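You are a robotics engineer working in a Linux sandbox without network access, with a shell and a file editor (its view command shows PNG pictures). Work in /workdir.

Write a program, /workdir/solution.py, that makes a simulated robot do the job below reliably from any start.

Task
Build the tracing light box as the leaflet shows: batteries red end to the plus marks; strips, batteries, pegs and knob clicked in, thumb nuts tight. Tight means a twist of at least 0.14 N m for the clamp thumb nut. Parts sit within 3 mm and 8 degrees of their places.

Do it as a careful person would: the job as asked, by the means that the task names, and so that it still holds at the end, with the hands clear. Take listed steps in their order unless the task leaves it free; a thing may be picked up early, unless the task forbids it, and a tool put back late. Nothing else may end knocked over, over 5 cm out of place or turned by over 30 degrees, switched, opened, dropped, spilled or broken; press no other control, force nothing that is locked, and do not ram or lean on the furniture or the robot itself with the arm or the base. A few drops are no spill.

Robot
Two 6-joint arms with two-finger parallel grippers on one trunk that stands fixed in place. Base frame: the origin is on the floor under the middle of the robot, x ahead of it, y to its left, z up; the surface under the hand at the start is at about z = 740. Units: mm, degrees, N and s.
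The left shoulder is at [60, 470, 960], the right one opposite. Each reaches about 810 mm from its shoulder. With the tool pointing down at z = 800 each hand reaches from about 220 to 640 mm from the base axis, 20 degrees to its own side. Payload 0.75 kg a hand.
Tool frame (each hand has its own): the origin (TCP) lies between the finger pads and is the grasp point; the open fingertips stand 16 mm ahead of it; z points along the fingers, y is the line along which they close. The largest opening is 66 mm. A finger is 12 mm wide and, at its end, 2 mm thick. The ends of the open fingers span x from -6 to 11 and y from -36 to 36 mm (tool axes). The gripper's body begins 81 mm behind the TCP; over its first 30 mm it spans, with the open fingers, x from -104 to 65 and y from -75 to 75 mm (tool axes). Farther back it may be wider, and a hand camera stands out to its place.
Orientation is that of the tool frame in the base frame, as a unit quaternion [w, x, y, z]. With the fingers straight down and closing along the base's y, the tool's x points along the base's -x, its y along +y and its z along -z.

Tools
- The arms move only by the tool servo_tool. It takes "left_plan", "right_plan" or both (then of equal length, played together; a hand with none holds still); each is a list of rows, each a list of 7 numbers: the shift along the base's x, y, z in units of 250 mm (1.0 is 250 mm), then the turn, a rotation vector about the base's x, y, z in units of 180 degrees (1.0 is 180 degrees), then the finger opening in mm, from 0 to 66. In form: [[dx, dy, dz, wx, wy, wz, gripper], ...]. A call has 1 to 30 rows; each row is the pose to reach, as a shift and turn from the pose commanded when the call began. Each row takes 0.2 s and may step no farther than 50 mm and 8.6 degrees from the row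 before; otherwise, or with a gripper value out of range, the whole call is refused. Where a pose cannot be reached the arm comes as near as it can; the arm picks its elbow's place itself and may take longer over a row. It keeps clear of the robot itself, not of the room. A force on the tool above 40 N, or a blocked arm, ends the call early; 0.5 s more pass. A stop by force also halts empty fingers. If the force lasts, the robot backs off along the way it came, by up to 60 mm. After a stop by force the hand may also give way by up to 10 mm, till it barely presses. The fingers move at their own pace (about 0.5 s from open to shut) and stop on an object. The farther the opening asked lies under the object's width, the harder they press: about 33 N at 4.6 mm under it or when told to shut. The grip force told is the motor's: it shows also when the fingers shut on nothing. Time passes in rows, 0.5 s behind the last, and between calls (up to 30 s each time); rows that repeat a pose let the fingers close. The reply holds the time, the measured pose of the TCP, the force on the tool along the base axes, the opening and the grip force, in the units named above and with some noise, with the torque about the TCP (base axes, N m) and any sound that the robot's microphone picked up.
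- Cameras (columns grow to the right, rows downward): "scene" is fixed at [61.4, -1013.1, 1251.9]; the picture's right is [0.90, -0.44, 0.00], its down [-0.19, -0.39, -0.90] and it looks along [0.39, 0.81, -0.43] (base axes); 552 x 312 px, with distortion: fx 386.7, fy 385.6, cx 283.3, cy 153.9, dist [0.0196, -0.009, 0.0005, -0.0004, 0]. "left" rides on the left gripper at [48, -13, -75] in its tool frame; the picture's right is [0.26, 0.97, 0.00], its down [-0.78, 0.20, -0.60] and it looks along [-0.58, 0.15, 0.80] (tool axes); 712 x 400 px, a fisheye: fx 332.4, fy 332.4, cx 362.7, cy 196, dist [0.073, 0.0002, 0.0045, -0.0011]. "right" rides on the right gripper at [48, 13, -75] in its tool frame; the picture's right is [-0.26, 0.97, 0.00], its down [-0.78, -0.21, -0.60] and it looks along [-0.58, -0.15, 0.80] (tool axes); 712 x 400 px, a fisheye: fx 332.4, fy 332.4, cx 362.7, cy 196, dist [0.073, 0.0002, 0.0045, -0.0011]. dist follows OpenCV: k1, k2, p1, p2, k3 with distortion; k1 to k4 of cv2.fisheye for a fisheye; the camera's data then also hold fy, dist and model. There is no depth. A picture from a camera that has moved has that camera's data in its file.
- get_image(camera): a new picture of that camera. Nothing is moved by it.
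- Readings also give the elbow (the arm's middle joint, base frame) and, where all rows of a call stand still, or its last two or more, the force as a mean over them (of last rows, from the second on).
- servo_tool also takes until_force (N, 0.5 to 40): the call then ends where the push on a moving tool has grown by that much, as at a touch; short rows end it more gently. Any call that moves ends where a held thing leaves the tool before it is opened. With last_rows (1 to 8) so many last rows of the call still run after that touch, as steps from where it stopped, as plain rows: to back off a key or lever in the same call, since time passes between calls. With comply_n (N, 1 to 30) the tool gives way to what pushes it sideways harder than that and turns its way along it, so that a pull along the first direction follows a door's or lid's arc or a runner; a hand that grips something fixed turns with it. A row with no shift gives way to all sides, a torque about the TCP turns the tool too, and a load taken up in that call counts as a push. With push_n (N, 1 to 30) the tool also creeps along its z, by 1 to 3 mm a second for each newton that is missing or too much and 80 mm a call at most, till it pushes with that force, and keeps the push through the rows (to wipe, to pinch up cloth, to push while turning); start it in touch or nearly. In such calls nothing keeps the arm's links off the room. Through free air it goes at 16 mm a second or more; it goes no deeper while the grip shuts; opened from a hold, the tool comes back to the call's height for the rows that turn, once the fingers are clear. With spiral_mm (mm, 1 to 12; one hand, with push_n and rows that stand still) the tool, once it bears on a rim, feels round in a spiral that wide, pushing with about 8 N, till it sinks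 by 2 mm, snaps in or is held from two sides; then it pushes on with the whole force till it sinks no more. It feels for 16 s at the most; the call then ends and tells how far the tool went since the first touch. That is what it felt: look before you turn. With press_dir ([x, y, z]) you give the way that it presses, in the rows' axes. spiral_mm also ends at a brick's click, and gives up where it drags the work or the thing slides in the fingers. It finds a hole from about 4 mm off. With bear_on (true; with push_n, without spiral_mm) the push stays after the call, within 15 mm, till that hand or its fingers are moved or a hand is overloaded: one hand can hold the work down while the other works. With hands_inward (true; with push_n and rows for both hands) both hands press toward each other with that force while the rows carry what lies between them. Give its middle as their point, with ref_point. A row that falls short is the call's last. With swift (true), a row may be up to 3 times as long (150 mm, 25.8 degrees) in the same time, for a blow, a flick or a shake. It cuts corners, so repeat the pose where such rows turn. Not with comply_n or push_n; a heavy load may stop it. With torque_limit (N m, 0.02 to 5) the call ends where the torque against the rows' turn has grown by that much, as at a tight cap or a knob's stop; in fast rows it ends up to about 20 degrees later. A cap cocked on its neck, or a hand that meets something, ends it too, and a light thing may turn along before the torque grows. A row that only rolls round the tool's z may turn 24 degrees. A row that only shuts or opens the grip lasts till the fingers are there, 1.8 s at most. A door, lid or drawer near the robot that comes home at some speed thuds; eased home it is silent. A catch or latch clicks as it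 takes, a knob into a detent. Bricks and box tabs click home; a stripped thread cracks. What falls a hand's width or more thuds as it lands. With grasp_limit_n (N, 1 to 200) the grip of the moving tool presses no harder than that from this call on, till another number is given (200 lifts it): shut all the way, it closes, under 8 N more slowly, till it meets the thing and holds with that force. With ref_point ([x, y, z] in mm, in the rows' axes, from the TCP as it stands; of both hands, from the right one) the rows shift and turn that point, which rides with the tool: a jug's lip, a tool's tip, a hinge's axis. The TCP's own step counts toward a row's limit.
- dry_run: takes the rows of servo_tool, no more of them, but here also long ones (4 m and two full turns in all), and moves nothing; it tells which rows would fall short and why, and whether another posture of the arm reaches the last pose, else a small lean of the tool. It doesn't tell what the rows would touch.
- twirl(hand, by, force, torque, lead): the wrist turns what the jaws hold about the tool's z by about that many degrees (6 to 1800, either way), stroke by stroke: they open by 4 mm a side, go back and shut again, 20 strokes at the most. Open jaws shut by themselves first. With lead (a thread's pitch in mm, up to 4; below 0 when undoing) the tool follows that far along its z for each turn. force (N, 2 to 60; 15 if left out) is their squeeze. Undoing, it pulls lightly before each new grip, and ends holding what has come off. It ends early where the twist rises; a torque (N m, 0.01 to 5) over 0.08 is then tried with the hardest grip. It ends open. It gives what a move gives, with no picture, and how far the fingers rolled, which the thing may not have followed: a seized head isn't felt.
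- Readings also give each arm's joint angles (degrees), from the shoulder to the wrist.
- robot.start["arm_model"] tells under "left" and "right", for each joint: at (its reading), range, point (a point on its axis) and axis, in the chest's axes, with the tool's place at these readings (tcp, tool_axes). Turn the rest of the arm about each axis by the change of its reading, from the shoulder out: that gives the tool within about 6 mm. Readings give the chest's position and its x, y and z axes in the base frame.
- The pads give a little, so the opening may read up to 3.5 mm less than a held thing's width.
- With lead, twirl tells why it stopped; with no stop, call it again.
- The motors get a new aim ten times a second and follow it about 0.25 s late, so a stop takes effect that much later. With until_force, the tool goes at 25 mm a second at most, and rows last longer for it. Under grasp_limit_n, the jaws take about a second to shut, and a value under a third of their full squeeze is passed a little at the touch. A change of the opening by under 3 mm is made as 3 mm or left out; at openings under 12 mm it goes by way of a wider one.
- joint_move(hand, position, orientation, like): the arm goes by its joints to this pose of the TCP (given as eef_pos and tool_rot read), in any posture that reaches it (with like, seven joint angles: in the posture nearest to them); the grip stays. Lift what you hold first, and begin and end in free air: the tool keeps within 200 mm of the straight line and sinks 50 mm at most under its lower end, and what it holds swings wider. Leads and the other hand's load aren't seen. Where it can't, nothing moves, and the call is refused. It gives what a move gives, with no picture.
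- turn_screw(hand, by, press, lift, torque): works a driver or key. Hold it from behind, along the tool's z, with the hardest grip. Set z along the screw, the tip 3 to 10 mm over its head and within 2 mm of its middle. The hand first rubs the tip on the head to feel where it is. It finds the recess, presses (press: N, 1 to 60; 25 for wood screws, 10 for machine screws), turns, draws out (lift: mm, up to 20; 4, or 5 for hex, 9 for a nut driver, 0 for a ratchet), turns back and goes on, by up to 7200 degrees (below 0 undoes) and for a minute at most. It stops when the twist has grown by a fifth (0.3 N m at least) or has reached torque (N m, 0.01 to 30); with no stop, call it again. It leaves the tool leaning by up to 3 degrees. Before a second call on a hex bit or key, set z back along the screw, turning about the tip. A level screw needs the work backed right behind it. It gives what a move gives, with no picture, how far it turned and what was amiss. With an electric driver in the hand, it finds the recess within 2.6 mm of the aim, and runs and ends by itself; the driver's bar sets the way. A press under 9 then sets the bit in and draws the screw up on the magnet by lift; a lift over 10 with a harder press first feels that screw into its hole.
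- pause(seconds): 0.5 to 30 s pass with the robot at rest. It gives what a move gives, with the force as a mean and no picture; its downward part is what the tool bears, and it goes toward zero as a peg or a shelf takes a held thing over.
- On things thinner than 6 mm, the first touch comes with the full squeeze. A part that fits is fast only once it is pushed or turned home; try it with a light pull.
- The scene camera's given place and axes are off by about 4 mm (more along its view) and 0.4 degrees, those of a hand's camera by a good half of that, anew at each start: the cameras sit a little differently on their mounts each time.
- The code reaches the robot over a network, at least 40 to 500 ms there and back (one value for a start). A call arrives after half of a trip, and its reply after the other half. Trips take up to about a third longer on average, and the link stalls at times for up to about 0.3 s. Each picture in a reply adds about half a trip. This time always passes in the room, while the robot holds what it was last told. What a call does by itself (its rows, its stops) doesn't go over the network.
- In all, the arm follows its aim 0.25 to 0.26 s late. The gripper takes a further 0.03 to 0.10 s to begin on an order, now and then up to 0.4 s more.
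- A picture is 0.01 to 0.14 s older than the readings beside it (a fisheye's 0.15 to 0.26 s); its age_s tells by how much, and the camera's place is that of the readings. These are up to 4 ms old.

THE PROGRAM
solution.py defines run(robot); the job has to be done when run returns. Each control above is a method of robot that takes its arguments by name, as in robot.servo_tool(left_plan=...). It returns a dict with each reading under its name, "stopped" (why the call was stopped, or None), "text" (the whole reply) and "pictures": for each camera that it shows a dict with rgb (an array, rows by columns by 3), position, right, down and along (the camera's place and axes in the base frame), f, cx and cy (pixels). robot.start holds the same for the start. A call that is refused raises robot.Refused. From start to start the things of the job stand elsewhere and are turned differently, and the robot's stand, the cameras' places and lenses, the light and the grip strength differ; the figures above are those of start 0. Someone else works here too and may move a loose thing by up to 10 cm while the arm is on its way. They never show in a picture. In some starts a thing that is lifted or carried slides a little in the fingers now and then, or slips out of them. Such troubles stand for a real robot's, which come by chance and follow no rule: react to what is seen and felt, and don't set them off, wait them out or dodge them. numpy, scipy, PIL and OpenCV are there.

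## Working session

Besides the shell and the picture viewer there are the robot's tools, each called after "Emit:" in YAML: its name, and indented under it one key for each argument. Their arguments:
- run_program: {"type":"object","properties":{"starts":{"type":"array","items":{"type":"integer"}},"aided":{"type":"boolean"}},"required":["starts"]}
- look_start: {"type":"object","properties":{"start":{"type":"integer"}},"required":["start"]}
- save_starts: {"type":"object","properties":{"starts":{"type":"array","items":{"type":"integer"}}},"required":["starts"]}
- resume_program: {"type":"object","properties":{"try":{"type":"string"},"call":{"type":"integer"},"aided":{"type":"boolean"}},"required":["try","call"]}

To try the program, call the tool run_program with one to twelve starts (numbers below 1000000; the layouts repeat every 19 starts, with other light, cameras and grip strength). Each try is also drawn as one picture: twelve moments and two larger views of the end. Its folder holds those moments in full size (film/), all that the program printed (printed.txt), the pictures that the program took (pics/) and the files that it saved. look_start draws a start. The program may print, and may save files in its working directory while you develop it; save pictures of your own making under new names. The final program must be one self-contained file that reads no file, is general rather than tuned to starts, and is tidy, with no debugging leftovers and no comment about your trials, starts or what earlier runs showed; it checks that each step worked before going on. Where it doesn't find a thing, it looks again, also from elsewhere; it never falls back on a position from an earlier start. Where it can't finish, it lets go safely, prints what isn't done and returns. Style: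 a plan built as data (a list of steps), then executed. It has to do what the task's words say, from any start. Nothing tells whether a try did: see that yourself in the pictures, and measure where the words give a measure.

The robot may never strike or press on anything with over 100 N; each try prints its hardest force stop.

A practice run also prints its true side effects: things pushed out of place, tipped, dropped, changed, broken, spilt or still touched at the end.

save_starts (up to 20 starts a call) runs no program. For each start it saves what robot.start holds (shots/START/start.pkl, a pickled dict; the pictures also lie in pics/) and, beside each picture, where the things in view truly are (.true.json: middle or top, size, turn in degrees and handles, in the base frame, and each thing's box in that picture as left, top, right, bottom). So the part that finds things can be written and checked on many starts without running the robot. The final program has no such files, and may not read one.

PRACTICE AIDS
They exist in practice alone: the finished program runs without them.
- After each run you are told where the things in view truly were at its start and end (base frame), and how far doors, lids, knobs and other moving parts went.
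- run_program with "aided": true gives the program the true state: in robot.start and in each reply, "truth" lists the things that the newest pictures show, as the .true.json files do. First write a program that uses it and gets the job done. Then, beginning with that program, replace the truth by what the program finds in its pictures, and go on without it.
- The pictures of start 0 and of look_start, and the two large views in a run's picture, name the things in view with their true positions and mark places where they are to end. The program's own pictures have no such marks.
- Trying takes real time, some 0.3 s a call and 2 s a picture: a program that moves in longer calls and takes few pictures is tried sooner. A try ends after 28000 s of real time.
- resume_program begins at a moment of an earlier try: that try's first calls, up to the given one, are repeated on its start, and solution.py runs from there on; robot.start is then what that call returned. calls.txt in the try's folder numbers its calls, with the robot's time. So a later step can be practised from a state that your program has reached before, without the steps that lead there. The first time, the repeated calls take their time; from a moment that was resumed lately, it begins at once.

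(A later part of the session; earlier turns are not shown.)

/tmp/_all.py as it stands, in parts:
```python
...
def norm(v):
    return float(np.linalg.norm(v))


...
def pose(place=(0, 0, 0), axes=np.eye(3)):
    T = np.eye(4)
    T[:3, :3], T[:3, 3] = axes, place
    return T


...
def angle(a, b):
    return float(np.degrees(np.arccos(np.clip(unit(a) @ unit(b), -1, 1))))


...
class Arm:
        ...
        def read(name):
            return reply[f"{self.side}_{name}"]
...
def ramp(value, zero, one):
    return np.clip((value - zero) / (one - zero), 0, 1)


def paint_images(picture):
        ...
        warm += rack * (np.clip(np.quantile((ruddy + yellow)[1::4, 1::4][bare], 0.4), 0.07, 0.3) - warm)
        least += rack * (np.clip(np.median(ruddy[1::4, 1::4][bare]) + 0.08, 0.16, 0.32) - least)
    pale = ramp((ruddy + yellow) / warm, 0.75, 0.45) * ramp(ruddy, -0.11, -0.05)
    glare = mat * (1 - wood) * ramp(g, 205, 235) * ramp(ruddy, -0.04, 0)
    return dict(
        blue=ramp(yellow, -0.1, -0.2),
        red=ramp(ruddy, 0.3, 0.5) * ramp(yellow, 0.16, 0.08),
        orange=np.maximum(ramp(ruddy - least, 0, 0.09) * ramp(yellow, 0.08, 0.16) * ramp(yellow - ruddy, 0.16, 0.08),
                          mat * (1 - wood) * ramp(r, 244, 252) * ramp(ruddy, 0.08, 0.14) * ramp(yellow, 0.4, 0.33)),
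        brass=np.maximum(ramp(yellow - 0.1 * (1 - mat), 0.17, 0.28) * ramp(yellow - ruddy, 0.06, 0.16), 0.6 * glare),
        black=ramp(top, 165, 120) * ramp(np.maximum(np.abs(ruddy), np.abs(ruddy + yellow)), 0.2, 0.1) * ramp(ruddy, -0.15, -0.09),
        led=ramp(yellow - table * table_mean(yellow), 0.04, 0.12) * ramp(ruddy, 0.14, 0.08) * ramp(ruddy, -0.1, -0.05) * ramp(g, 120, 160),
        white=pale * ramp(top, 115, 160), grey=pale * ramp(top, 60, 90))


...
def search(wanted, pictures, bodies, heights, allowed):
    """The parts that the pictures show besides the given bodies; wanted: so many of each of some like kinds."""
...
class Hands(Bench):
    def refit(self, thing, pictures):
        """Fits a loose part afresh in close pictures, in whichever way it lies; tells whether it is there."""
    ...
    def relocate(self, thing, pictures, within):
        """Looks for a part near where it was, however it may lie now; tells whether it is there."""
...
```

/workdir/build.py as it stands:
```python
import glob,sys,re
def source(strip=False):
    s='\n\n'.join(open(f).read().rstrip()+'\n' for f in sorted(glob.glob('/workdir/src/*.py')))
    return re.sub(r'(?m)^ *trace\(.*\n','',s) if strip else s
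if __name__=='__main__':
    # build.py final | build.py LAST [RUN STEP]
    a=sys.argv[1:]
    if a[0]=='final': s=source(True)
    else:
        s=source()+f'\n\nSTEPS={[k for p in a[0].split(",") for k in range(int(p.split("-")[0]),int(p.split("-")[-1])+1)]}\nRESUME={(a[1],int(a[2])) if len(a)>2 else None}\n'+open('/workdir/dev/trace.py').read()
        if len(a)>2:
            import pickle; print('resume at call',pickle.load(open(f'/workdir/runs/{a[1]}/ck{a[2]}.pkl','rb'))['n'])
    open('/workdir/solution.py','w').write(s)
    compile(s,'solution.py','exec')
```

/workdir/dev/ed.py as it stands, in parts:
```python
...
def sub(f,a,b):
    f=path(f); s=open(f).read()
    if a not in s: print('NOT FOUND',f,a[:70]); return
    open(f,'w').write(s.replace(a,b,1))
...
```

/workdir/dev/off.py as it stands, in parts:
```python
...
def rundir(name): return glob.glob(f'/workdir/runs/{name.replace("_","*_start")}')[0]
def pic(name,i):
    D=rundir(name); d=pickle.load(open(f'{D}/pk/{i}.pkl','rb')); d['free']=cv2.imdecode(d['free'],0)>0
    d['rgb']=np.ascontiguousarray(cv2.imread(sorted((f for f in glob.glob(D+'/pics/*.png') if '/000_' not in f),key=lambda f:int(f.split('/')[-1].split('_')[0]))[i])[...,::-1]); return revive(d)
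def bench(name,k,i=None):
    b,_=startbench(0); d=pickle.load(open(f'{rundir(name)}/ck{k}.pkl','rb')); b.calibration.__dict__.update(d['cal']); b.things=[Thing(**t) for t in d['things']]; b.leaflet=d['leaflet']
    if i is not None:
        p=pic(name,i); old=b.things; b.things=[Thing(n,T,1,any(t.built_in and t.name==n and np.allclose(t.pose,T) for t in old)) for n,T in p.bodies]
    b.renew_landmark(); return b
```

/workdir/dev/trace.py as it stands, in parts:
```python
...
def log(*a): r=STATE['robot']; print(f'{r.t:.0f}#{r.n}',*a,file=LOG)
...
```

```bash
cd /workdir; cat src/m_seat.py src/n_nuts.py src/p_plan.py
```

```text
# ----------------------------------------------------------------------------------------------
# Building parts in
# ----------------------------------------------------------------------------------------------

@dataclass
class Seat:
    """Heights of a part above its place."""
    entry: float      # where it first meets its guides
    guided: float     # where they surely hold it
    rest: float       # where it stays until it is pressed home
    clicks: bool = False


SEATS = {"battery": Seat(14.6, 6.5, 3.4, True), "strip": Seat(8.3, 4.0, 1.2, True), "panel": Seat(17.9, 4.0, 0),
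         "scale bar": Seat(13.9, 4.0, 0), "peg bar": Seat(13.9, 4.0, 0), "nut": Seat(6.0, 8.0, 4.0),
         "round peg": Seat(6.7, 5.0, 2.5, True), "flat peg": Seat(6.7, 5.0, 2.5, True), "knob": Seat(10.0, 6.0, 1.2, True)}


def astray(kind, T, place):
    """How far a part is beside its place, how far its highest point is above where it belongs, and its turn."""
    step = gap(place, nearest_twin(kind, T, place))
    if kind.round:
        step[3:] -= place[:3, 2] * (step[3:] @ place[:3, 2])
    offsets = step[:3] + np.cross(np.radians(step[3:]), kind.shape.skin @ place[:3, :3].T)
    return norm(step[:2]), offsets[:, 2].max(), norm(step[3:])


def in_guides(thing, T, place, slack=0.5):
    beside, above, turn = astray(thing.kind, T, place)
    return beside < (1.6 if thing.name == "nut" else 2.5) and above < SEATS[thing.name].guided + slack and turn < (10 if thing.shape.size < 20 else 6)


def finger_tools(point):
    """Tool poses in which the lowest edge of the shut fingers' end lies on a point."""
    turns = [rot(Z, azimuth) @ rot(Y, -tilt) @ DOWN @ rot(Z, roll) for tilt, azimuth, roll
             in itertools.product(np.arange(0, 58, 4), np.arange(0, 360, 10), (0, 90, 180, 270))]
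    return np.array([pose(point - axes @ (TIP - (4.8, 2.1, 0) * np.clip(axes[2] / 0.1, -1, 1)), axes) for axes in turns])


class Fitter(Hands):

    def feel_in(self, arm, place):
        """Lowers the held part into its guides; where it meets them, it is rocked under a light push."""
        thing, seat, tool = arm.held, SEATS[arm.held.name], place @ inv(arm.hold)
        if hand_room(Scene(self.surroundings(thing)), shifted(tool, seat.rest * Z), arm.opening, 4) < -2.5:
            raise Trouble(f"the {thing.name} has slid too far in the fingers")
        arm.glide(shifted(tool, (seat.entry + 2.5) * Z), 6)
        before, height = np.inf, seat.entry + 2
        while before - height > 2.8 and height > seat.rest + 1.2:
            arm.glide(shifted(tool, max(height - 5, seat.rest - 2.5) * Z), 3)
            before, height = height, -arm.miss(tool)[2]
            trace("feel", arm, tool, 0)
        correction = np.zeros(3)
        for force in np.array([1, 1.3, 1.6]) * np.clip(50 / thing.shape.size, 1.5, 3.0):
            if arm.clicked or height < seat.rest + 1.2 and thing.name != "nut":
                break
            arm.rock(shifted(tool, height * Z + correction), 3.0, 24, force, place[:3, 3])
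            correction, height = correction + 0.7 * arm.miss(tool) * (1, 1, 0), -arm.miss(tool)[2]
            trace("feel", arm, tool, force)
            if height < min(seat.guided, seat.entry - 0.3):
                break

    def push(self, arm, tool, point, forces, radius, lowest):
        """Presses down harder and harder until a click is heard, or the hand is that far above the tool pose."""
        for force in forces:
            height = -arm.miss(tool)[2]
            if arm.clicked or height < lowest or not arm.rock(shifted(tool, height * Z), radius, 12, force, point):
                break
            trace("push", arm, tool, force)
        self.calibration.board_moved(0.5, 0.1)

    def insert(self, arm, place):
        """Brings the held part into its guides, and pushes it home as far as the grip allows."""
        thing, seat = arm.held, SEATS[arm.held.name]
        self.reach_for(arm, shifted(place, (seat.entry + 8) * Z) @ inv(arm.hold))
        for _ in range(5):
            self.refit_held(arm)
            arm.clicked = False
            self.feel_in(arm, place)
            self.calibration.board_moved(0.3, 0.05)
            felt = self.refit_held(arm)
            if seat.clicks and in_guides(thing, felt, place, 2.8 if thing.shape.size < 20 else 0.5):
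                self.push(arm, place @ inv(arm.hold), place[:3, 3], (8, 13, 19), 1.2, -0.8)
                if not (arm.clicked or in_guides(thing, felt, place)):
                    felt = self.refit_held(arm)
            thing.clicked = seat.clicks and arm.clicked
            if thing.clicked or in_guides(thing, felt, place):
                return
            trace("astray", astray(thing.kind, felt, place))
            arm.glide(shifted(arm.tool, max(seat.entry + 7 - gap(place, felt)[2], 5) * Z), 5)
        raise Trouble(f"the {thing.name} does not go into its place")

    def inspect(self, thing, place, arm):
        """Looks whether a part that has been let go sits in its guides."""
        picture, seat = self.look(arm), SEATS[thing.name]
        views = [(picture, [(BOARD, HERE)] + self.bodies(thing))]
        guess = shifted(place, (0 if thing.clicked else seat.rest) * Z)
        fits = [fit_body(views, thing.shape, T, lying_spread(1.2, 2, lean, lean), (14, 6, 3), None, 40)
                for T, lean in ((guess, min(60 / thing.shape.size, 3)), (thing.pose, 4))]
        fit = fits[fits[1].match > fits[0].match + 0.05]
        thing.pose, thing.worth = fit.pose, worth_of(thing.kind, fit, views)
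        thing.clicked |= seat.clicks and arm.clicked
        trace("inspect", thing, picture, astray(thing.kind, fit.pose, place), fit.match)
        if not (thing.clicked or thing.worth > 0.6 and in_guides(thing, fit.pose, place)):
            raise Trouble(f"the {thing.name} does not sit in its place")

    def press_home(self, thing, place):
        """Presses on a part with the shut fingers until it clicks."""
        point = np.r_[place[:2, 3], apply(place, thing.shape.skin)[:, 2].max() + SEATS[thing.name].rest]
        arm, tool = best_tool(self.arms.values(), finger_tools(point), 0, self.surroundings(thing), 14 * Z)
        self.make_way(arm)
        self.reach_for(arm, shifted(tool, 14 * Z), 0)
        self.look(arm)
        arm.clicked = False
        for _ in range(4):
            arm.glide(shifted(tool, 5 * Z), 5)
            arm.glide(shifted(tool, -1.5 * Z), 3)
            if norm(arm.miss(tool)[:2]) < 1.4:
                break
        self.push(arm, tool, point, (9, 15, 21, 27, 33), 1.5, -SEATS[thing.name].rest - 2.5)
        self.let_go(arm, 0)
        self.inspect(thing, place, arm)

    def set_in(self, thing, place):
        """Brings a part to its place."""
        if not (thing.clicked or in_guides(thing, thing.pose, place) and thing.balks % 2 == 0):
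            move = self.fetch(thing, place)
            self.insert(move.arm, move.end)
            self.let_go(move.arm, move.jaws[1])
            self.inspect(thing, place, move.arm)

    def click_in(self, thing, place):
        self.set_in(thing, place)
        for _ in range(3):
            if not thing.clicked:
                self.press_home(thing, place)
        if not thing.clicked:
            thing.balks += 1
            raise Trouble(f"the {thing.name} does not click in")
# ----------------------------------------------------------------------------------------------
# Turning the thumb nuts, and sliding the board
# ----------------------------------------------------------------------------------------------

PITCH, NUT_JAWS, TIGHT = 1.0, 33.0, 0.2
HANDY_DISTANCE = 465.0


def nut_tool(centre, tilt, azimuth):
    """The tool pose that has the fingertips on the knurled rim of an upright nut."""
    axes = rot(Z, azimuth) @ rot(Y, -tilt) @ DOWN
    return pose(centre + (4.8 * np.sin(np.radians(abs(tilt))) - 2.0) * Z - axes @ TIP, axes)


def widest_stroke(arms, centre, others):
    """The arm, the tool's tilt and the first and last azimuth of the longest clockwise turn about a nut."""
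    scene, best = Scene(others), (0, None)
    for arm, tilt in itertools.product(arms, np.arange(0, 51, 5)):
        azimuths = np.arange(-240, 241, 6)
        tools = np.array([nut_tool(centre, tilt, azimuth) for azimuth in azimuths])
        joints, leeway = arm.leeway(tools)
        fine = (leeway > 9) & (np.abs(np.diff(joints, axis=0, prepend=joints[:1])).max(1) < 20)
        if fine.sum() * 6 - tilt > best[0]:
            fine[fine] = [hand_room(scene, tool, NUT_JAWS, 3) > 0.6 for tool in tools[fine]]
            runs, count = ndimage.label(fine)
            for run in (azimuths[runs == k + 1] for k in range(count)):
                cut = max(np.ptp(run) - 240, 0) / 2
                best = max(best, (np.ptp(run) - 2 * cut - tilt, (arm, tilt, run[-1] - cut, run[0] + cut)), key=lambda entry: entry[0])
    if best[1] is None:
        raise Trouble("there is no room to turn the nut")
    return best[1]


class Builder(Fitter):

    def start_thread(self, arm, centre):
        """Gives the held nut its first turn, bearing down on it lightly."""
        tool, scene, path = shifted(arm.tool, -2.5 * Z), Scene(self.surroundings(arm.held)), []
        for turn in np.arange(0, -181, -7):
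            joints = arm.solve(swung(tool, centre, turn), 2)
            above = arm.solve(shifted(swung(tool, centre, turn), 18 * Z), 2)
            if joints is None or above is None or hand_room(scene, swung(arm.tool, centre, turn), NUT_JAWS, 3) < 0:
                break
            path.append(joints)
        trace("first turn", 7 * len(path))
        if path:
            arm.follow(path)

    def stroke(self, arm, centre, tilt, first, last):
        """Grips the nut, turns it, opens and goes back; tells whether it was too tight for that."""
        count = int((first - last) / 16) + 2
        shares = np.r_[0, (eased(count) + np.arange(1, count + 1) / count) / 2]
        path = arm.leeway(np.array([nut_tool(centre, tilt, first + (last - first) * u) for u in shares]))[0]
        there, back = arm.leading(path[1:], path[0])[0], arm.leading(path[-2::-1], path[-1])[0]
        jaws = [0] * (count + 2) + [NUT_JAWS] * (count + 2)
        if arm.send([arm.command] + there + [there[-1]] * 2 + back + [back[-1]], jaws, swift=True, torque_limit=TIGHT):
            return False
        arm.set_jaws(NUT_JAWS)
        arm.follow(path[np.abs(path - arm.joints).sum(1).argmin()::-1].repeat(2, axis=0))
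        return True

    def nut_height(self, arm, thing, place):
        """How far above its place the arm's camera sees a nut."""
        self.calibration.board_moved(0.7, 0.15)
        picture = self.look(arm)
        views = [(picture, [(BOARD, HERE)] + self.bodies(thing))]
        fit = fit_body(views, thing.shape, shifted(place, (thing.pose - place)[2, 3] * Z), lying_spread(0.3, 2, 0.5, 0.1), (14, 6, 3))
        thing.pose, thing.worth = fit.pose, worth_of(thing.kind, fit, views)
        trace("nut", thing, picture, fit.match)
        if thing.worth < 0.5:
            raise Trouble("the nut has come off its stud")
        return fit.pose[2, 3] - place[2, 3]

    def tighten(self, thing, place):
        """Turns a nut down its stud until it sits on the bar and resists."""
        centre, height = place[:3, 3], gap(place, thing.pose)[2]
        arm, tilt, first, last = widest_stroke(self.arms.values(), centre + 0.5 * Z, self.surroundings(thing))
        trace("strokes", arm.side, tilt, first, last)
        self.make_way(arm)
        self.reach_for(arm, shifted(nut_tool(centre + height * Z, tilt, first), 18 * Z), NUT_JAWS)
        height = entered = self.nut_height(arm, thing, place)
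        arm.glide(nut_tool(centre + height * Z, tilt, first), 6)
        turn, resisted, seated = (first - last) / 360, 0, 0.0
        for count in itertools.count(1):
            held_back = self.stroke(arm, centre + max(height, 0.3) * Z, tilt, first, last)
            height = max(height - PITCH * turn, 0)
            thing.pose = shifted(place, height * Z)
            if held_back or count % 3 == 0 or 0 < height < 1:
                height = self.nut_height(arm, thing, place)
            trace("stroke", arm, held_back)
            if height < 1.0:
                resisted, seated = resisted + held_back, seated + turn
            if resisted == 2 or seated > 4:
                return self.let_go(arm, NUT_JAWS)
            if count * turn > 13 or count * turn > 3 and height > max(entered - 1, 4):
                thing.balks += height > 4
                raise Trouble("the nut does not go down its stud")

    def screw_on(self, thing, place):
        if not in_guides(thing, thing.pose, place) or thing.balks % 2 and gap(place, thing.pose)[2] > 4:
            move = self.fetch(thing, place)
            self.insert(move.arm, move.end)
            self.start_thread(move.arm, place[:3, 3])
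            self.let_go(move.arm, move.jaws[1])
            self.inspect(thing, place, move.arm)
        self.tighten(thing, place)

    def slide_board(self, distance):
        """Slides the board by its rack until the box stands this far ahead of the robot."""
        before = self.calibration.base_pose()
        shift = before[:3, 0] * (distance - inv(before)[0, 3]) * (1, 1, 0)
        ys, turns = np.arange(-66, 67, 6), [rot(Z, yaw) @ rot(Y, tilt) @ DOWN for yaw in (90, -90) for tilt in np.arange(-40, 41, 5)]
        tools = np.array([pose((RACK_X, y, 1.6 + 4.8 * abs(axes[2, 0])) - axes @ TIP, axes) for y in ys for axes in turns])
        arm, tool = best_tool(self.arms.values(), tools, 32, self.surroundings(), shift, np.repeat(np.abs(ys + 40) / 25, len(turns)))
        self.make_way(arm)
        self.reach_for(arm, shifted(tool, 22 * Z), 32)
        self.look(arm)
        arm.glide(tool, 6)
        arm.set_jaws(0)
        start, end, force = arm.tool, shifted(tool, shift), 14.0
        for _ in range(24):
            left = arm.miss(end) * (1, 1, 0)
            if left @ unit(shift) < 8 or not 15 < arm.opening < 23:
                break
            way = unit(left + 20 * unit(shift))
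            aim = shifted(end, 10 * way - left)
            joints = arm.leeway(aim)[0]
            arm.send([arm.leading([joints], arm.joints)[0][0] + arm.bend(joints, force * way + 6 * Z, apply(aim, TIP))] * 4)
            force = np.clip(force + 0.5 * (6 - (left - arm.miss(end)) @ way), 4, 30)
            trace("slide", arm, end, force)
        arm.relax()
        self.calibration.state[36:38] -= (apply(arm.tool, TIP) - apply(start, TIP))[:2]
        self.calibration.board_moved(7, 2)
        self.let_go(arm, 32)
        for point in ((-110, -90, 0), (-60, 40, 0)):
            joints = self.viewpoint(arm, np.array(point, float), 230)
            if joints is not None:
                self.travel(arm, joints)
                self.look(arm)
        left_behind = self.calibration.base_pose() @ inv(before)
        self.leaflet = left_behind @ self.leaflet
        for thing in list(self.things):
            levels = level(apply(thing.pose, thing.shape.skin))
            if levels.max() < 0 and thing.pose[0, 3] > MAT_X[0]:
                thing.pose = left_behind @ thing.pose
            elif levels.min() < 0 and thing.shape.size < 60 and not (thing.pose[0, 3] < RACK_X and level(thing.pose[:3, 3]) == 0):
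                self.things.remove(thing)
        trace("board", inv(self.calibration.base_pose())[:3, 3], heading(inv(self.calibration.base_pose())[:, 0]))
        if abs(inv(self.calibration.base_pose())[0, 3] - distance) > 18:
            raise Trouble("the board has not slid far enough")

    def complete_stock(self, pictures):
        for round_trip in (SURVEY, SECOND_SURVEY):
            self.things = [thing for thing in self.things if thing.worth > SURE]
            if self.missing():
                pictures = pictures + self.survey(round_trip)
                self.take_stock(pictures)
        trace("stock", self)

    def get_bearings(self):
        for arm in self.arms.values():
            arm.anchor()
        pictures = self.find_board() + self.survey(SURVEY)
        self.home = inv(self.calibration.base_pose())[0, 3]
        leaflet = find_leaflet(pictures)
        self.leaflet = self.leaflet if leaflet is None else leaflet
        self.take_stock(pictures)
        trace("stock", self)

    def draw_board_near(self):
        for thing in list(self.things):
            if thing.pose[0, 3] < MAT_X[0] - 3 and MAT_Y[0] - 30 < thing.pose[1, 3] < MAT_Y[1] + 30 and thing.worth > 0.9:
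                self.move_aside(thing)
        self.slide_board(HANDY_DISTANCE)
        self.complete_stock([])

    def push_board_back(self):
        self.slide_board(self.home)

    def clear_hands(self):
        for arm in self.arms.values():
            self.park(arm)
# ----------------------------------------------------------------------------------------------
# The plan
# ----------------------------------------------------------------------------------------------

@dataclass
class Step:
    title: str
    action: callable
    part: str = None
    place: np.ndarray = None


PLAN = [
    Step("find the box and the parts", Builder.get_bearings),
    Step("draw the board within easy reach", Builder.draw_board_near),
    *[Step(f"click in battery {k + 1}", Builder.click_in, "battery", pose((x, HOLDERS_Y, 20.4), ROLLED))
      for k, x in enumerate(HOLDERS_X[::-1])],
    *[Step(f"click in LED strip {k + 1}", Builder.click_in, "strip", pose((0, y, 16.6))) for k, y in enumerate((0, 29, -29, 58, -58))],
    Step("lay on the diffuser panel", Builder.set_in, "panel", pose((0, 0, 31.6))),
    Step("put the scale bar on the near studs", Builder.set_in, "scale bar", pose((-70, 0, 37.5))),
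    Step("put the peg bar on the far studs", Builder.set_in, "peg bar", pose((70, 0, 37.5))),
    *[Step(f"screw on thumb nut {k + 1}", Builder.screw_on, "nut", pose((x, y, 47.6))) for k, (x, y) in enumerate(STUDS)],
    Step("click in the round peg", Builder.click_in, "round peg", pose((70, 0, 47.3))),
    *[Step(f"click in flat peg {k + 1}", Builder.click_in, "flat peg", pose((70, y, 47.3))) for k, y in enumerate((40, -40))],
    Step("click on the knob", Builder.click_in, "knob", pose((SHAFT_X, HOLDERS_Y, 24))),
    Step("push the board back", Builder.push_board_back),
    Step("take the hands away", Builder.clear_hands),
]
TRIES = 7


def carry_out(builder, step):
    """Does one step, beginning anew after a trouble; gives the last trouble if it could not be done."""
    trouble = builder.begun = None
    for arm in builder.arms.values():
        arm.shunned = {}
    for _ in range(TRIES):
        try:
            if trouble:
                builder.recover(builder.begun)
            if step.part is None:
                step.action(builder)
                return None
            thing, builder.last_move = builder.choose(step.part, step.place), None
            step.action(builder, thing, step.place)
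            thing.pose, thing.built_in = step.place, True
            builder.renew_landmark()
            return None
        except (Trouble, builder.robot.Refused) as error:
            trace("TROUBLE", error)
            trouble = error
            if builder.last_move:
                shun(builder.last_move.arm, step.part, builder.last_move.grip)
    return trouble


def run(robot):
    builder = Builder(robot)
    for k, step in enumerate(PLAN):
        trouble = carry_out(builder, step)
        if trouble:
            for last in PLAN[-2:]:
                carry_out(builder, last)
            print(f"Stopped, as {trouble}. Not done: " + "; ".join(left.title for left in PLAN[k:-2] or [step]))
            return
    print("The light box is built.")
```

```bash
cd /workdir; cp -r src bak/src_025; cat dev/trace.py; cat dev/off.py; cat /tmp/t1.py; cat dev/pv.py; cat lg py dev/ed.py; cat dev/sum.py
```

```text
import pickle,os,glob,time as _time,traceback
np.set_printoptions(precision=1,suppress=True,linewidth=200)
PICS=[]; LOG=open('log.txt','w',buffering=1); STATE={}
def said(r): return ' '.join(l for l in r['text'].split('\n') if l and not l.startswith(('left_','right_','chest','time','truth','left joints allow','right joints allow','stops so far')))[:170]
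class Rec:
    def __init__(s,robot,offset=0): s.r=robot; s.start=robot.start; s.Refused=robot.Refused; s.n=offset; s.t=robot.start['time']
    def __getattr__(s,n):
        f=getattr(s.r,n)
        def g(**k):
            try: r=f(**k)
            except s.Refused as e: log('REFUSED',n,str(e)[:150]); raise
            s.n+=1; s.t=r.get('time',s.t)
            if n!='get_image' and said(r) or 'heard' in r['text']: log('  >',said(r))
            return r
        return g
def log(*a): r=STATE['robot']; print(f'{r.t:.0f}#{r.n}',*a,file=LOG)
def lie(t): return f'{t.name} {t.pose[:3,3]} t{angle(t.pose[:3,2],Z):.0f} w{t.worth:.2f}'+' AMB'*t.ambiguous
def note(p,name,T,text): p.held=(name,T); p.note=text; return f'p{PICS.index(p) if p in PICS else -1} m{p.match:.2f}'
def trace(what,*a):
    if what in('refit','relocate'): log(what,lie(a[0]),note(a[1],a[0].name,a[0].pose,f'{what} {a[0].worth:.2f}'),*a[2:])
    elif what=='held':
        arm,fit,p,slid=a; g=gap(arm.hold,inv(p.pose@inv(arm.calibration.mount(arm.side)))@fit.pose); log('held %.2f'%fit.match,g,'SLID'*slid,note(p,arm.held.name,fit.pose,'held %.2f'%fit.match),'o',arm.opening)
    elif what=='move':
        t,m=a; log('move',lie(t),None if m is None else f'{m.arm.side} c{m.cost:.1f} tilt{tilt_of(m.start@m.grip):.0f}/{tilt_of(m.end@m.grip):.0f} w{m.width} j{m.jaws[0]:.0f}/{m.jaws[1]:.0f} tip{apply(m.grip,TIP)}'+('' if m.lying is None else f' LAY{m.lying[:2,3]} t{angle(m.lying[:3,2],Z):.0f} lean{askew(t.kind,m.end):.0f} on{m.onward:.0f}'))
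    elif what in('feel','push','slide'): log(what,'%.0f'%a[2],-a[0].miss(a[1]),'F%.0f'%a[0].wrench[2*(what!='slide')],a[0].opening)
    elif what=='inspect': log(what,np.array(a[2]),'w%.2f f%.2f'%(a[0].worth,a[3]),note(a[1],a[0].name,a[0].pose,'insp %.2f'%a[0].worth))
    elif what=='nut': log(what,a[0].pose[:3,3],'w%.2f f%.2f'%(a[0].worth,a[2]),note(a[1],'nut',a[0].pose,'nut'))
    elif what=='stroke':
        if a[1]: log('held back')
    elif what=='astray': log(what,np.array(a[0]))
    elif what=='stock': log(what,'missing',a[0].missing(),'weak',[lie(t) for t in a[0].things if t.worth<.95 and not t.built_in])
    else: log(what,*a)
def keep(b,k):
    pickle.dump(dict(cal=b.calibration.__dict__,things=[t.__dict__ for t in b.things],duds=[t.__dict__ for t in b.duds],leaflet=b.leaflet,home=b.home,n=b.robot.n,arms={s:dict(command=a.command,jaws=a.jaws,anchored=a.anchored) for s,a in b.arms.items()}),open(f'ck{k}.pkl','wb'))
def restore(b,f):
    d=pickle.load(open(f,'rb')); b.calibration.__dict__.update(d['cal']); b.things=[Thing(**t) for t in d['things']]; b.duds=[Thing(**t) for t in d['duds']]; b.leaflet=d['leaflet']; b.home=d['home']; b.robot.n=d['n']
    for s,a in b.arms.items(): a.__dict__.update(d['arms'][s])
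    b.renew_landmark()
_look=Bench.look
def _l(s,arm):
    p=_look(s,arm)
    for q in filter(None,PICS[-45:-30]): q.paints=None
    PICS.append(p); p.time=s.robot.t; p.call=s.robot.n; p.bodies=[(t.name,t.pose) for t in s.things]
    if p.match<.3: log('NOREG p%d %.2f'%(len(PICS)-1,p.match))
    return p
Bench.look=_l
def dump(b):
    os.makedirs('pk',exist_ok=True)
    for i,p in enumerate(PICS):
        if p is not None:
            d=dict(p.__dict__); d['image']=d['paints']=None; d['free']=cv2.imencode('.png',d['free'].astype(np.uint8))[1]; d['rgb']=None; pickle.dump(d,open(f'pk/{i}.pkl','wb')); PICS[i]=None
def run(robot):
    robot=STATE['robot']=Rec(robot); b=Builder(robot); first=0; out=[]
    if RESUME: first=RESUME[1]; restore(b,glob.glob(f'/workdir/runs/{RESUME[0]}/ck{first}.pkl')[0])
    try:
        for k,step in list(enumerate(PLAN))[first:]:
            if k not in STEPS: continue
            keep(b,k); log('=====',k,step.title); t0=robot.t; trouble=carry_out(b,step); dump(b)
            if trouble: print('FAILED',k,step.title,trouble); break
        else: print('done')
    except Exception: log(traceback.format_exc()); print('CRASH',traceback.format_exc()[-300:])
    finally: dump(b)
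from lib import *
from types import SimpleNamespace as NS
import glob,os
def trace(*a): pass
import lib; lib.trace=trace
def startbench(s):
    r=pickle.load(open(f'/workdir/shots/{s}/start.pkl','rb')); b=Builder(NS(start=r)); return b,b.find_board()
def rundir(name): return glob.glob(f'/workdir/runs/{name.replace("_","*_start")}')[0]
def pic(name,i):
    D=rundir(name); d=pickle.load(open(f'{D}/pk/{i}.pkl','rb')); d['free']=cv2.imdecode(d['free'],0)>0
    d['rgb']=np.ascontiguousarray(cv2.imread(sorted((f for f in glob.glob(D+'/pics/*.png') if '/000_' not in f),key=lambda f:int(f.split('/')[-1].split('_')[0]))[i])[...,::-1]); return revive(d)
def bench(name,k,i=None):
    b,_=startbench(0); d=pickle.load(open(f'{rundir(name)}/ck{k}.pkl','rb')); b.calibration.__dict__.update(d['cal']); b.things=[Thing(**t) for t in d['things']]; b.leaflet=d['leaflet']
    if i is not None:
        p=pic(name,i); old=b.things; b.things=[Thing(n,T,1,any(t.built_in and t.name==n and np.allclose(t.pose,T) for t in old)) for n,T in p.bodies]
    b.renew_landmark(); return b
from off import *
np.set_printoptions(precision=1,suppress=True,linewidth=200)
def lie(t): return f'{t.name} {t.pose[:3,3]} t{angle(t.pose[:3,2],Z):.0f} w{t.worth:.2f} {"AMB"*t.ambiguous}'
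def tryit(run,step,ids,reloc=False):
    ps=[pic(run,i) for i in ids]; b=bench(run,step,ids[-1]); n,T=ps[-1].held
    t=min((t for t in b.things if t.name==n),key=lambda t:norm((t.pose-T)[:3,3])); t.pose=T; t0=time.time()
    ok=b.refit(t,ps); print(run,ids,ok,lie(t),'%.1fs'%(time.time()-t0))
    if reloc or not ok: print('   reloc',b.relocate(t,ps,130),lie(t),'%.1fs'%(time.time()-t0))
for i in (51,52,53,58,66,72,76,83): tryit('022_19',9,[i])
for ids in ([77],[77,78,79,80],[105],[106,107],[110],[114,115,116],[118]): tryit('022_26',10,ids)
for ids in ([170],[170,171,172,173],[206],[206,207,208],[211],[212],[224],[231],[177]): tryit('022_23',20 if ids[0]>182 else 19,ids)
for run in ():
    b=bench(run,0); ps=[pic(run,i) for i in range(10)]; b.leaflet=bench(run,1).leaflet; t0=time.time(); b.take_stock(ps); print(run,'%.0fs'%(time.time()-t0),b.missing(),[lie(t) for t in b.things if t.worth<1.1 or t.name in('flat peg',)])
# pv.py mode RUN i... : mode f = full pictures with all bodies, c = close-ups
from off import *
from zoom import *
import sys
mode=sys.argv[1]; ims=[]; todo=[]
for a in sys.argv[2:]:
    if '_' in a: name=a
    elif '-' in a: lo,hi=map(int,a.split('-')); todo+=[(name,i) for i in range(lo,hi+1)]
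    else: todo.append((name,int(a)))
for name,i in todo:
    p=pic(name,i); n,T=getattr(p,'held',(None,None)); own=[(KINDS[n].shape,T)] if n else []
    if mode=='f':
        im=wire(p,own+[(KINDS[m].shape,U) for m,U in p.bodies if not n or m!=n or norm(U[:3,3]-T[:3,3])>25]+[(Shape(BOARD.solids[4:14]),HERE)],1); k=1 if len(todo)<5 else .72; im=cv2.resize(im,None,fx=k,fy=k,interpolation=cv2.INTER_AREA)
    elif n: im=zoom(p,T[:3,3],max(56,2.4*KINDS[n].shape.size),200 if len(todo)>12 else 260,ticks=False,bodies=own)
    else: continue
    cv2.putText(im,f'{name} p{i} {getattr(p,"note","")}',(3,im.shape[0]-6),0,.4,(0,255,255),1); ims.append(im)
tile(ims,min(len(ims),(2 if len(todo)<5 else 3) if mode=='f' else 8 if len(todo)>12 else 6))
#!/bin/bash
# lg RUN_START from_step [to_step]
f=$(ls -d /workdir/runs/${1/_/*_start})/log.txt
awk -v a=$2 -v b=${3:-$2} '/=====/{s=$3} s>=a&&s<=b' $f | sed 's/  */ /g; s/\[ /[/g' | cut -c1-165
#!/bin/sh
PYTHONPATH=$PYTHONPATH:/workdir:/workdir/dev exec python "$@"
def path(f): return '/workdir/'+(f if '/' in f else 'src/'+f)+('' if f.endswith('.py') else '.py')
def sub(f,a,b):
    f=path(f); s=open(f).read()
    if a not in s: print('NOT FOUND',f,a[:70]); return
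    open(f,'w').write(s.replace(a,b,1))
def between(f,a,z,b):
    f=path(f); s=open(f).read()
    if a not in s: print('NOT FOUND',f,a[:70]); return
    i=s.index(a); j=s.index(z,i+1) if z else len(s); open(f,'w').write(s[:i]+b+s[j:])
# sum.py RUN : troubles and step times
import sys,glob,re
for d in sorted(glob.glob(f'/workdir/runs/{sys.argv[1]}*')):
    L=open(d+'/log.txt').read().split('\n'); out=[]; cur=None; ts=[]
    for l in L:
        m=re.match(r'(\d+)#(\d+) (.*)',l)
        if not m: continue
        t,r=int(m[1]),m[3]
        if r.startswith('====='): cur=r.split()[1]; ts.append((cur,t))
        elif re.match('TROUBLE|REFUSED|NOREG|astray|Traceback|relocate',r) or 'SLID' in r or ' LAY' in r or r.startswith('  >') and 'snap' not in r and 'twist' not in r and 'torque' not in r:
            k=r[:60] if r[0] in 'TR ' else 'LAY' if ' LAY' in r else 'SLID' if 'SLID' in r else r.split()[0]
            if out and out[-1][:2]==[cur,k]: out[-1][2]+=1
            else: out.append([cur,k,1,t])
    print(d.split('/')[-1],' '.join(f'{a}:{t2-t1}' for (a,t1),(b,t2) in zip(ts,ts[1:]+[('',t)])))
    print('   ',' | '.join(f'{c}@{t} {k.strip()}'+(f' x{n}' if n>1 else '') for c,k,n,t in out)[:int(sys.argv[2]) if len(sys.argv)>2 else 900])
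```

```bash
cd /workdir; cat > /tmp/e.py <<'EOF'
from ed import *
sub('i_find',"""                          mat * (1 - wood) * ramp(r, 244, 252) * ramp(ruddy, 0.08, 0.14) * ramp(yellow, 0.4, 0.33)),""",
"""                          mat * (1 - wood) * ramp(r, 195, 220) * ramp(ruddy, 0.01, 0.05) * ramp(yellow, 0.07, 0.12) * ramp(yellow, 0.42, 0.34)),""")
EOF
cat > /tmp/t1.py <<'EOF'
from off import *
np.set_printoptions(precision=1,suppress=True,linewidth=200)
def lie(t): return f'{t.name} {t.pose[:3,3]} t{angle(t.pose[:3,2],Z):.0f} w{t.worth:.2f} {"AMB"*t.ambiguous}'
def tryit(run,step,ids,reloc=False):
    ps=[pic(run,i) for i in ids]; b=bench(run,step,ids[-1]); n,T=ps[-1].held
    t=min((t for t in b.things if t.name==n),key=lambda t:norm((t.pose-T)[:3,3])); t.pose=T; t0=time.time()
    ok=b.refit(t,ps); print(run,ids,ok,lie(t),'%.1fs'%(time.time()-t0))
    if reloc or not ok: print('   reloc',b.relocate(t,ps,130),lie(t),'%.1fs'%(time.time()-t0))
EOF
./lg 025_49 19 20 | head -70; cat lib.py
```

```text
1905#708 ===== 19 click in flat peg 1
1905#708 move flat peg [-179.5 98.2 3.8] t90 w0.97 left c9.7 tilt45/45 w18.0 j31/31 tip[-1.4 0. 1.4]
1912#710 refit flat peg [-179.5 98.2 3.8] t90 w0.65 p153 m0.77
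1912#710 relocate flat peg [-179.5 98.2 3.8] t90 w0.65 p153 m0.77 False
1919#712 refit flat peg [-179.5 98.2 3.8] t90 w0.58 p154 m0.71
1919#712 relocate flat peg [-179.5 98.2 3.8] t90 w0.58 p154 m0.71 False
1929#715 refit flat peg [-179.5 98.2 3.8] t90 w0.53 p155 m0.68
1929#715 relocate flat peg [-179.5 98.2 3.8] t90 w0.53 p155 m0.68 False
1943#718 refit flat peg [-179.5 98.2 3.8] t90 w0.65 p156 m0.76
1943#718 relocate flat peg [-179.3 98.5 3.8] t90 w0.65 p156 m0.76 True
1943#718 refit flat peg [-179.3 98.5 3.8] t90 w0.65 p156 m0.76
1943#718 TROUBLE the flat peg is not where it was
1943#718 move flat peg [-213.3 45.9 4.3] t90 w0.86 left c10.3 tilt0/0 w18.0 j31/31 tip[-1. 0. -0.] LAY[-72. 303.] t90 lean0 on9
1954#720 refit flat peg [-212.8 46.2 3.2] t90 w1.31 p157 m0.66
1959#722 miss [0.8 -0.3 0.2]
1967#726 held 0.52 [-0.4 -0. 0.8 0. -1.6 -0.2] p158 m0.76 o 17.0
1977#732 refit flat peg [-72. 302.5 3.2] t90 w1.30 p159 m0.80
1977#732 move flat peg [-72. 302.5 3.2] t90 w1.30 left c9.8 tilt45/45 w18.0 j31/31 tip[1.4 0. 1.4]
1982#734 refit flat peg [-72. 302.5 3.2] t90 w0.39 AMB p160 m0.78
1982#734 relocate flat peg [-72. 302.5 3.2] t90 w0.39 AMB p160 m0.78 False
1988#736 refit flat peg [-72. 302.5 3.2] t90 w0.49 p161 m0.76
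1988#736 relocate flat peg [-72. 302.5 3.2] t90 w0.49 p161 m0.76 False
1998#739 refit flat peg [-72. 302.5 3.2] t90 w0.57 p162 m0.67
1998#739 relocate flat peg [-72. 302.5 3.2] t90 w0.57 p162 m0.67 False
2012#742 refit flat peg [-72. 302.5 3.2] t90 w0.69 p163 m0.77
2012#742 relocate flat peg [-72. 302.5 3.2] t90 w0.69 p163 m0.77 False
2012#742 TROUBLE the flat peg is not where it was
2022#745 NOREG p164 0.00
2066#766 NOREG p174 0.00
2073#770 stock missing [{'flat peg': 1}] weak ['flat peg [-72.1 302.4 3.8] t90 w0.64']
2073#770 move flat peg [-72.1 302.4 3.8] t90 w0.64 left c8.7 tilt50/40 w18.0 j31/31 tip[1.3 0. 1.5]
2086#773 refit flat peg [-72.1 302.4 3.8] t90 w0.47 p177 m0.79
2086#773 relocate flat peg [-72.1 302.4 3.8] t90 w0.47 p177 m0.79 False
2091#775 refit flat peg [-72.1 302.4 3.8] t90 w0.60 p178 m0.75
2091#775 relocate flat peg [-72.1 302.4 3.8] t90 w0.60 p178 m0.75 False
2102#778 refit flat peg [-72.1 302.4 3.8] t90 w0.67 p179 m0.68
2102#778 relocate flat peg [-72.2 302.1 3.8] t90 w0.67 p179 m0.68 True
2102#778 refit flat peg [-72.2 302.1 3.8] t90 w0.67 p179 m0.68
2116#781 refit flat peg [-72.2 302.1 3.9] t90 w0.75 p180 m0.76
2128#784 miss [1.1 -0.1 -0.1]
2138#788 held 0.63 [-0.2 0.3 1.6 -0.1 -1.9 0.2] p181 m0.70 o 16.6
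2143#790 feel 0 [2.1 -2.4 7.5] F2 16.6
2149#791 feel 3 [-1.9 0.1 5.1] F1 16.6
2155#792 feel 4 [0.2 0.2 3.7] F4 16.6
2155#793 held 0.47 [-0.9 0.2 0.4 -0. -2.3 0.2] p182 m0.74 o 16.6
2160#794 push 8 [0.6 0.5 3.6] F5 16.6
2163#795 push 13 [-0.9 0.4 1.7] F9 16.6
2167#796 push 19 [-1.5 0.2 -0.2] F16 16.6
2176#802 inspect [0.9 2.5 8.8] w1.31 f0.67 p183 m0.80
2188#807 push 9 [-1. 0.9 -0.1] F10 0.0
2192#808 > heard: snap
2192#808 push 15 [-0.2 1.4 -2.9] F15 0.0
2201#814 inspect [1.6 1.9 4.4] w1.32 f0.74 p185 m0.67
2201#814 ===== 20 click in flat peg 2
2206#816 NOREG p186 0.00
2250#837 NOREG p196 0.00
2257#841 stock missing [{'flat peg': 1}] weak []
2307#863 stock missing [] weak ['flat peg [-179.2 98.3 3.5] t90 w0.69']
2307#863 move flat peg [-179.2 98.3 3.5] t90 w0.69 left c9.3 tilt45/45 w18.0 j31/31 tip[1.4 0. 1.4]
2320#866 refit flat peg [-179.2 98.3 3.5] t90 w0.62 p209 m0.76
2320#866 relocate flat peg [-179.2 98.3 3.5] t90 w0.62 p209 m0.76 False
2327#868 refit flat peg [-179.2 98.3 3.5] t90 w0.57 p210 m0.71
2327#868 relocate flat peg [-179.2 98.3 3.5] t90 w0.57 p210 m0.71 False
2338#871 refit flat peg [-179.2 98.3 3.5] t90 w0.51 p211 m0.70
2338#871 relocate flat peg [-179.2 98.3 3.5] t90 w0.51 p211 m0.70 False
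2352#874 refit flat peg [-179.2 98.3 3.5] t90 w0.62 p212 m0.76
2352#874 relocate flat peg [-179.2 98.3 3.5] t90 w0.62 p212 m0.76 False
2352#874 TROUBLE the flat peg is not where it was
2361#876 NOREG p213 0.00
2405#897 NOREG p223 0.00
import sys; sys.path.insert(0,'/workdir')
import build,pickle,time
open('/tmp/_all.py','w').write(build.source())
exec(compile(build.source(),'/tmp/_all.py','exec'))
np.set_printoptions(precision=2,suppress=True,linewidth=170)
def save(f,im): cv2.imwrite(f,np.ascontiguousarray(im[...,::-1]))
def tile(ims,cols,f='/workdir/v/a.png'):
    h=max(i.shape[0] for i in ims);w=max(i.shape[1] for i in ims)
    W=np.zeros((h*((len(ims)+cols-1)//cols),w*cols,3),np.uint8)
    for k,i in enumerate(ims): W[k//cols*h:k//cols*h+i.shape[0],k%cols*w:k%cols*w+i.shape[1]]=i
    save(f,W)
def wire(pic,bodies,k=2,crop=None,which=None,text=None,col=(255,0,255)):
    im=cv2.resize(pic.rgb,None,fx=k,fy=k,interpolation=cv2.INTER_CUBIC); sc=Scene(bodies); eye=pic.pose[:3,3]
    for n,(s,T) in enumerate(bodies):
        if which is not None and n not in which: continue
        so,u,t=s.edges(apply(inv(T),eye)); P=apply(T,s.points(so,u)); px=pic.project(P); ok=pic.shows(px); P=P[ok];px=px[ok]
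        if not len(P): continue
        ok=sc.cast(eye,unit(P-eye))[0]>np.linalg.norm(P-eye,axis=1)-.6
        q=np.round((px[ok]+.5)*k-.5).astype(int); im[q[:,1],q[:,0]]=col
        if k>=3: im[q[:,1]+1,q[:,0]]=col; im[q[:,1],q[:,0]+1]=col
    if crop is not None: im=im[max(0,int(crop[1]*k)):int(crop[3]*k),max(0,int(crop[0]*k)):int(crop[2]*k)].copy()
    if text: cv2.putText(im,text,(3,12),0,.45,(255,0,0),1)
    return im
def oldpic(c):
    p=Picture(dict(rgb=c.rgb,f=c.f[0],fy=c.f[1],cx=c.c[0],cy=c.c[1],dist=c.k,right=c.R0[:,0],down=c.R0[:,1],along=c.R0[:,2],position=c.t0))
    p.pose=pose(c.t+[0,10,0],c.R); p.hand=c.name; p.r=c.r
    return p
def revive(d):
    p=Picture.__new__(Picture); p.__dict__.update(d); p.paints=None; p.image=cv2.GaussianBlur(p.rgb.astype(np.float32),(0,0),0.7); return p
def plot(series,w=260,h=200,title=''):
    im=np.full((h,w,3),255,np.uint8); P=np.vstack([np.c_[x,y] for x,y,*_ in series]); lo,hi=P.min(0),P.max(0); hi=hi+1e-6
    f=lambda x,y:np.c_[10+(np.array(x)-lo[0])/(hi[0]-lo[0])*(w-20),h-14-(np.array(y)-lo[1])/(hi[1]-lo[1])*(h-30)].astype(np.int32)
    if lo[1]<0<hi[1]: y=int(f([0],[0])[0,1]); cv2.line(im,(0,y),(w,y),(200,200,200))
    for x,y,c,line in series:
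        p=f(x,y)
        if line: cv2.polylines(im,[p],False,c,1,cv2.LINE_AA)
        for q in p: cv2.circle(im,tuple(map(int,q)),2,c,-1)
    cv2.putText(im,f'{title} y {lo[1]:.2f}..{hi[1]:.2f}',(3,11),0,.38,(0,0,0)); cv2.putText(im,f'x {lo[0]:.2f}..{hi[0]:.2f}',(3,h-2),0,.38,(0,0,0)); return im
```

```bash
cd /workdir; cat > /tmp/t6.py <<'EOF'
exec(open('/tmp/t1.py').read())
for ids in ([153],[154],[155],[156],[157],[160],[161],[177],[209]): tryit('025_49',19 if ids[0]<186 else 20,ids)
import re
for run in ('025_44','025_46','025_41'):
    step=None
    for l in open(rundir(run)+'/log.txt'):
        if '=====' in l: step=int(l.split()[2])
        m=re.search(r'refit (flat|round) peg.* w([\d.]+).* p(\d+) m',l)
        if m and float(m[2])<1.0: print(m[2],end=' '); tryit(run,step,[int(m[3])])
EOF
./py /tmp/e.py; ./py /tmp/t6.py; ./py dev/pv.py c 025_49 153-161 177 209
```

```text
025_49 [153] True flat peg [-179.2   98.7    3.3] t90 w1.20  0.6s
025_49 [154] True flat peg [-179.3   98.6    3.4] t90 w1.04  0.6s
025_49 [155] True flat peg [-179.5   98.2    3.5] t90 w1.02  0.6s
025_49 [156] True flat peg [-179.4   98.6    3.4] t90 w1.22  0.6s
025_49 [157] True flat peg [-212.8   46.2    3.1] t90 w1.32  0.6s
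025_49 [160] True flat peg [-72.5 301.9   3.3] t89 w1.05  0.6s
025_49 [161] True flat peg [-72.5 302.2   3.4] t89 w1.14  0.6s
025_49 [177] True flat peg [-72.3 302.1   3.4] t90 w1.14  0.6s
025_49 [209] True flat peg [-179.3   98.8    3.4] t90 w1.19  0.6s
0.96 025_44 [159] True round peg [-71.5 303.4   5.5] t90 w1.10  0.2s
0.43 025_44 [173] True flat peg [-161.7   42.3    5.5] t92 w1.14  0.5s
0.38 025_44 [174] True flat peg [-161.1   42.7    2.7] t89 w1.04  0.6s
0.44 025_44 [175] True flat peg [-161.5   42.3    4. ] t89 w1.02  0.6s
0.59 025_44 [176] True flat peg [-161.6   42.6    3.3] t89 w1.29  0.6s
0.49 025_46 [151] True flat peg [-72.  301.3   3.6] t90 w1.11  0.6s
0.63 025_46 [152] True flat peg [-72.1 301.9   3.5] t90 w1.08  0.5s
0.73 025_46 [153] True flat peg [-72.  301.3   3.5] t90 w1.17  0.6s
0.92 025_46 [154] True flat peg [-72.3 301.8   3.5] t90 w1.35  0.6s
0.70 025_46 [179] True flat peg [-72.  299.7   3.9] t90 w1.12  0.6s
0.40 025_41 [169] True flat peg [-73.9 299.8   3.7] t90 w0.97  0.5s
0.55 025_41 [170] True flat peg [-73.7 300.6   3.4] t90 w1.13  0.6s
0.67 025_41 [171] True flat peg [-73.8 299.8   3.5] t90 w1.15  0.6s
0.67 025_41 [171] True flat peg [-73.8 299.8   3.5] t90 w1.15  0.6s
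0.76 025_41 [172] True flat peg [-74.  300.5   3.6] t90 w1.24  0.5s
0.83 025_41 [181] True flat peg [-174.4   90.3    3.8] t90 w1.20  0.5s
0.62 025_41 [186] True flat peg [-193.5   88.6    3.6] t90 w1.17  0.5s
0.88 025_41 [186] True flat peg [-193.5   88.6    3.6] t90 w1.17  0.5s
0.93 025_41 [214] True flat peg [-72.4 302.2   3.6] t90 w0.96  0.6s
```

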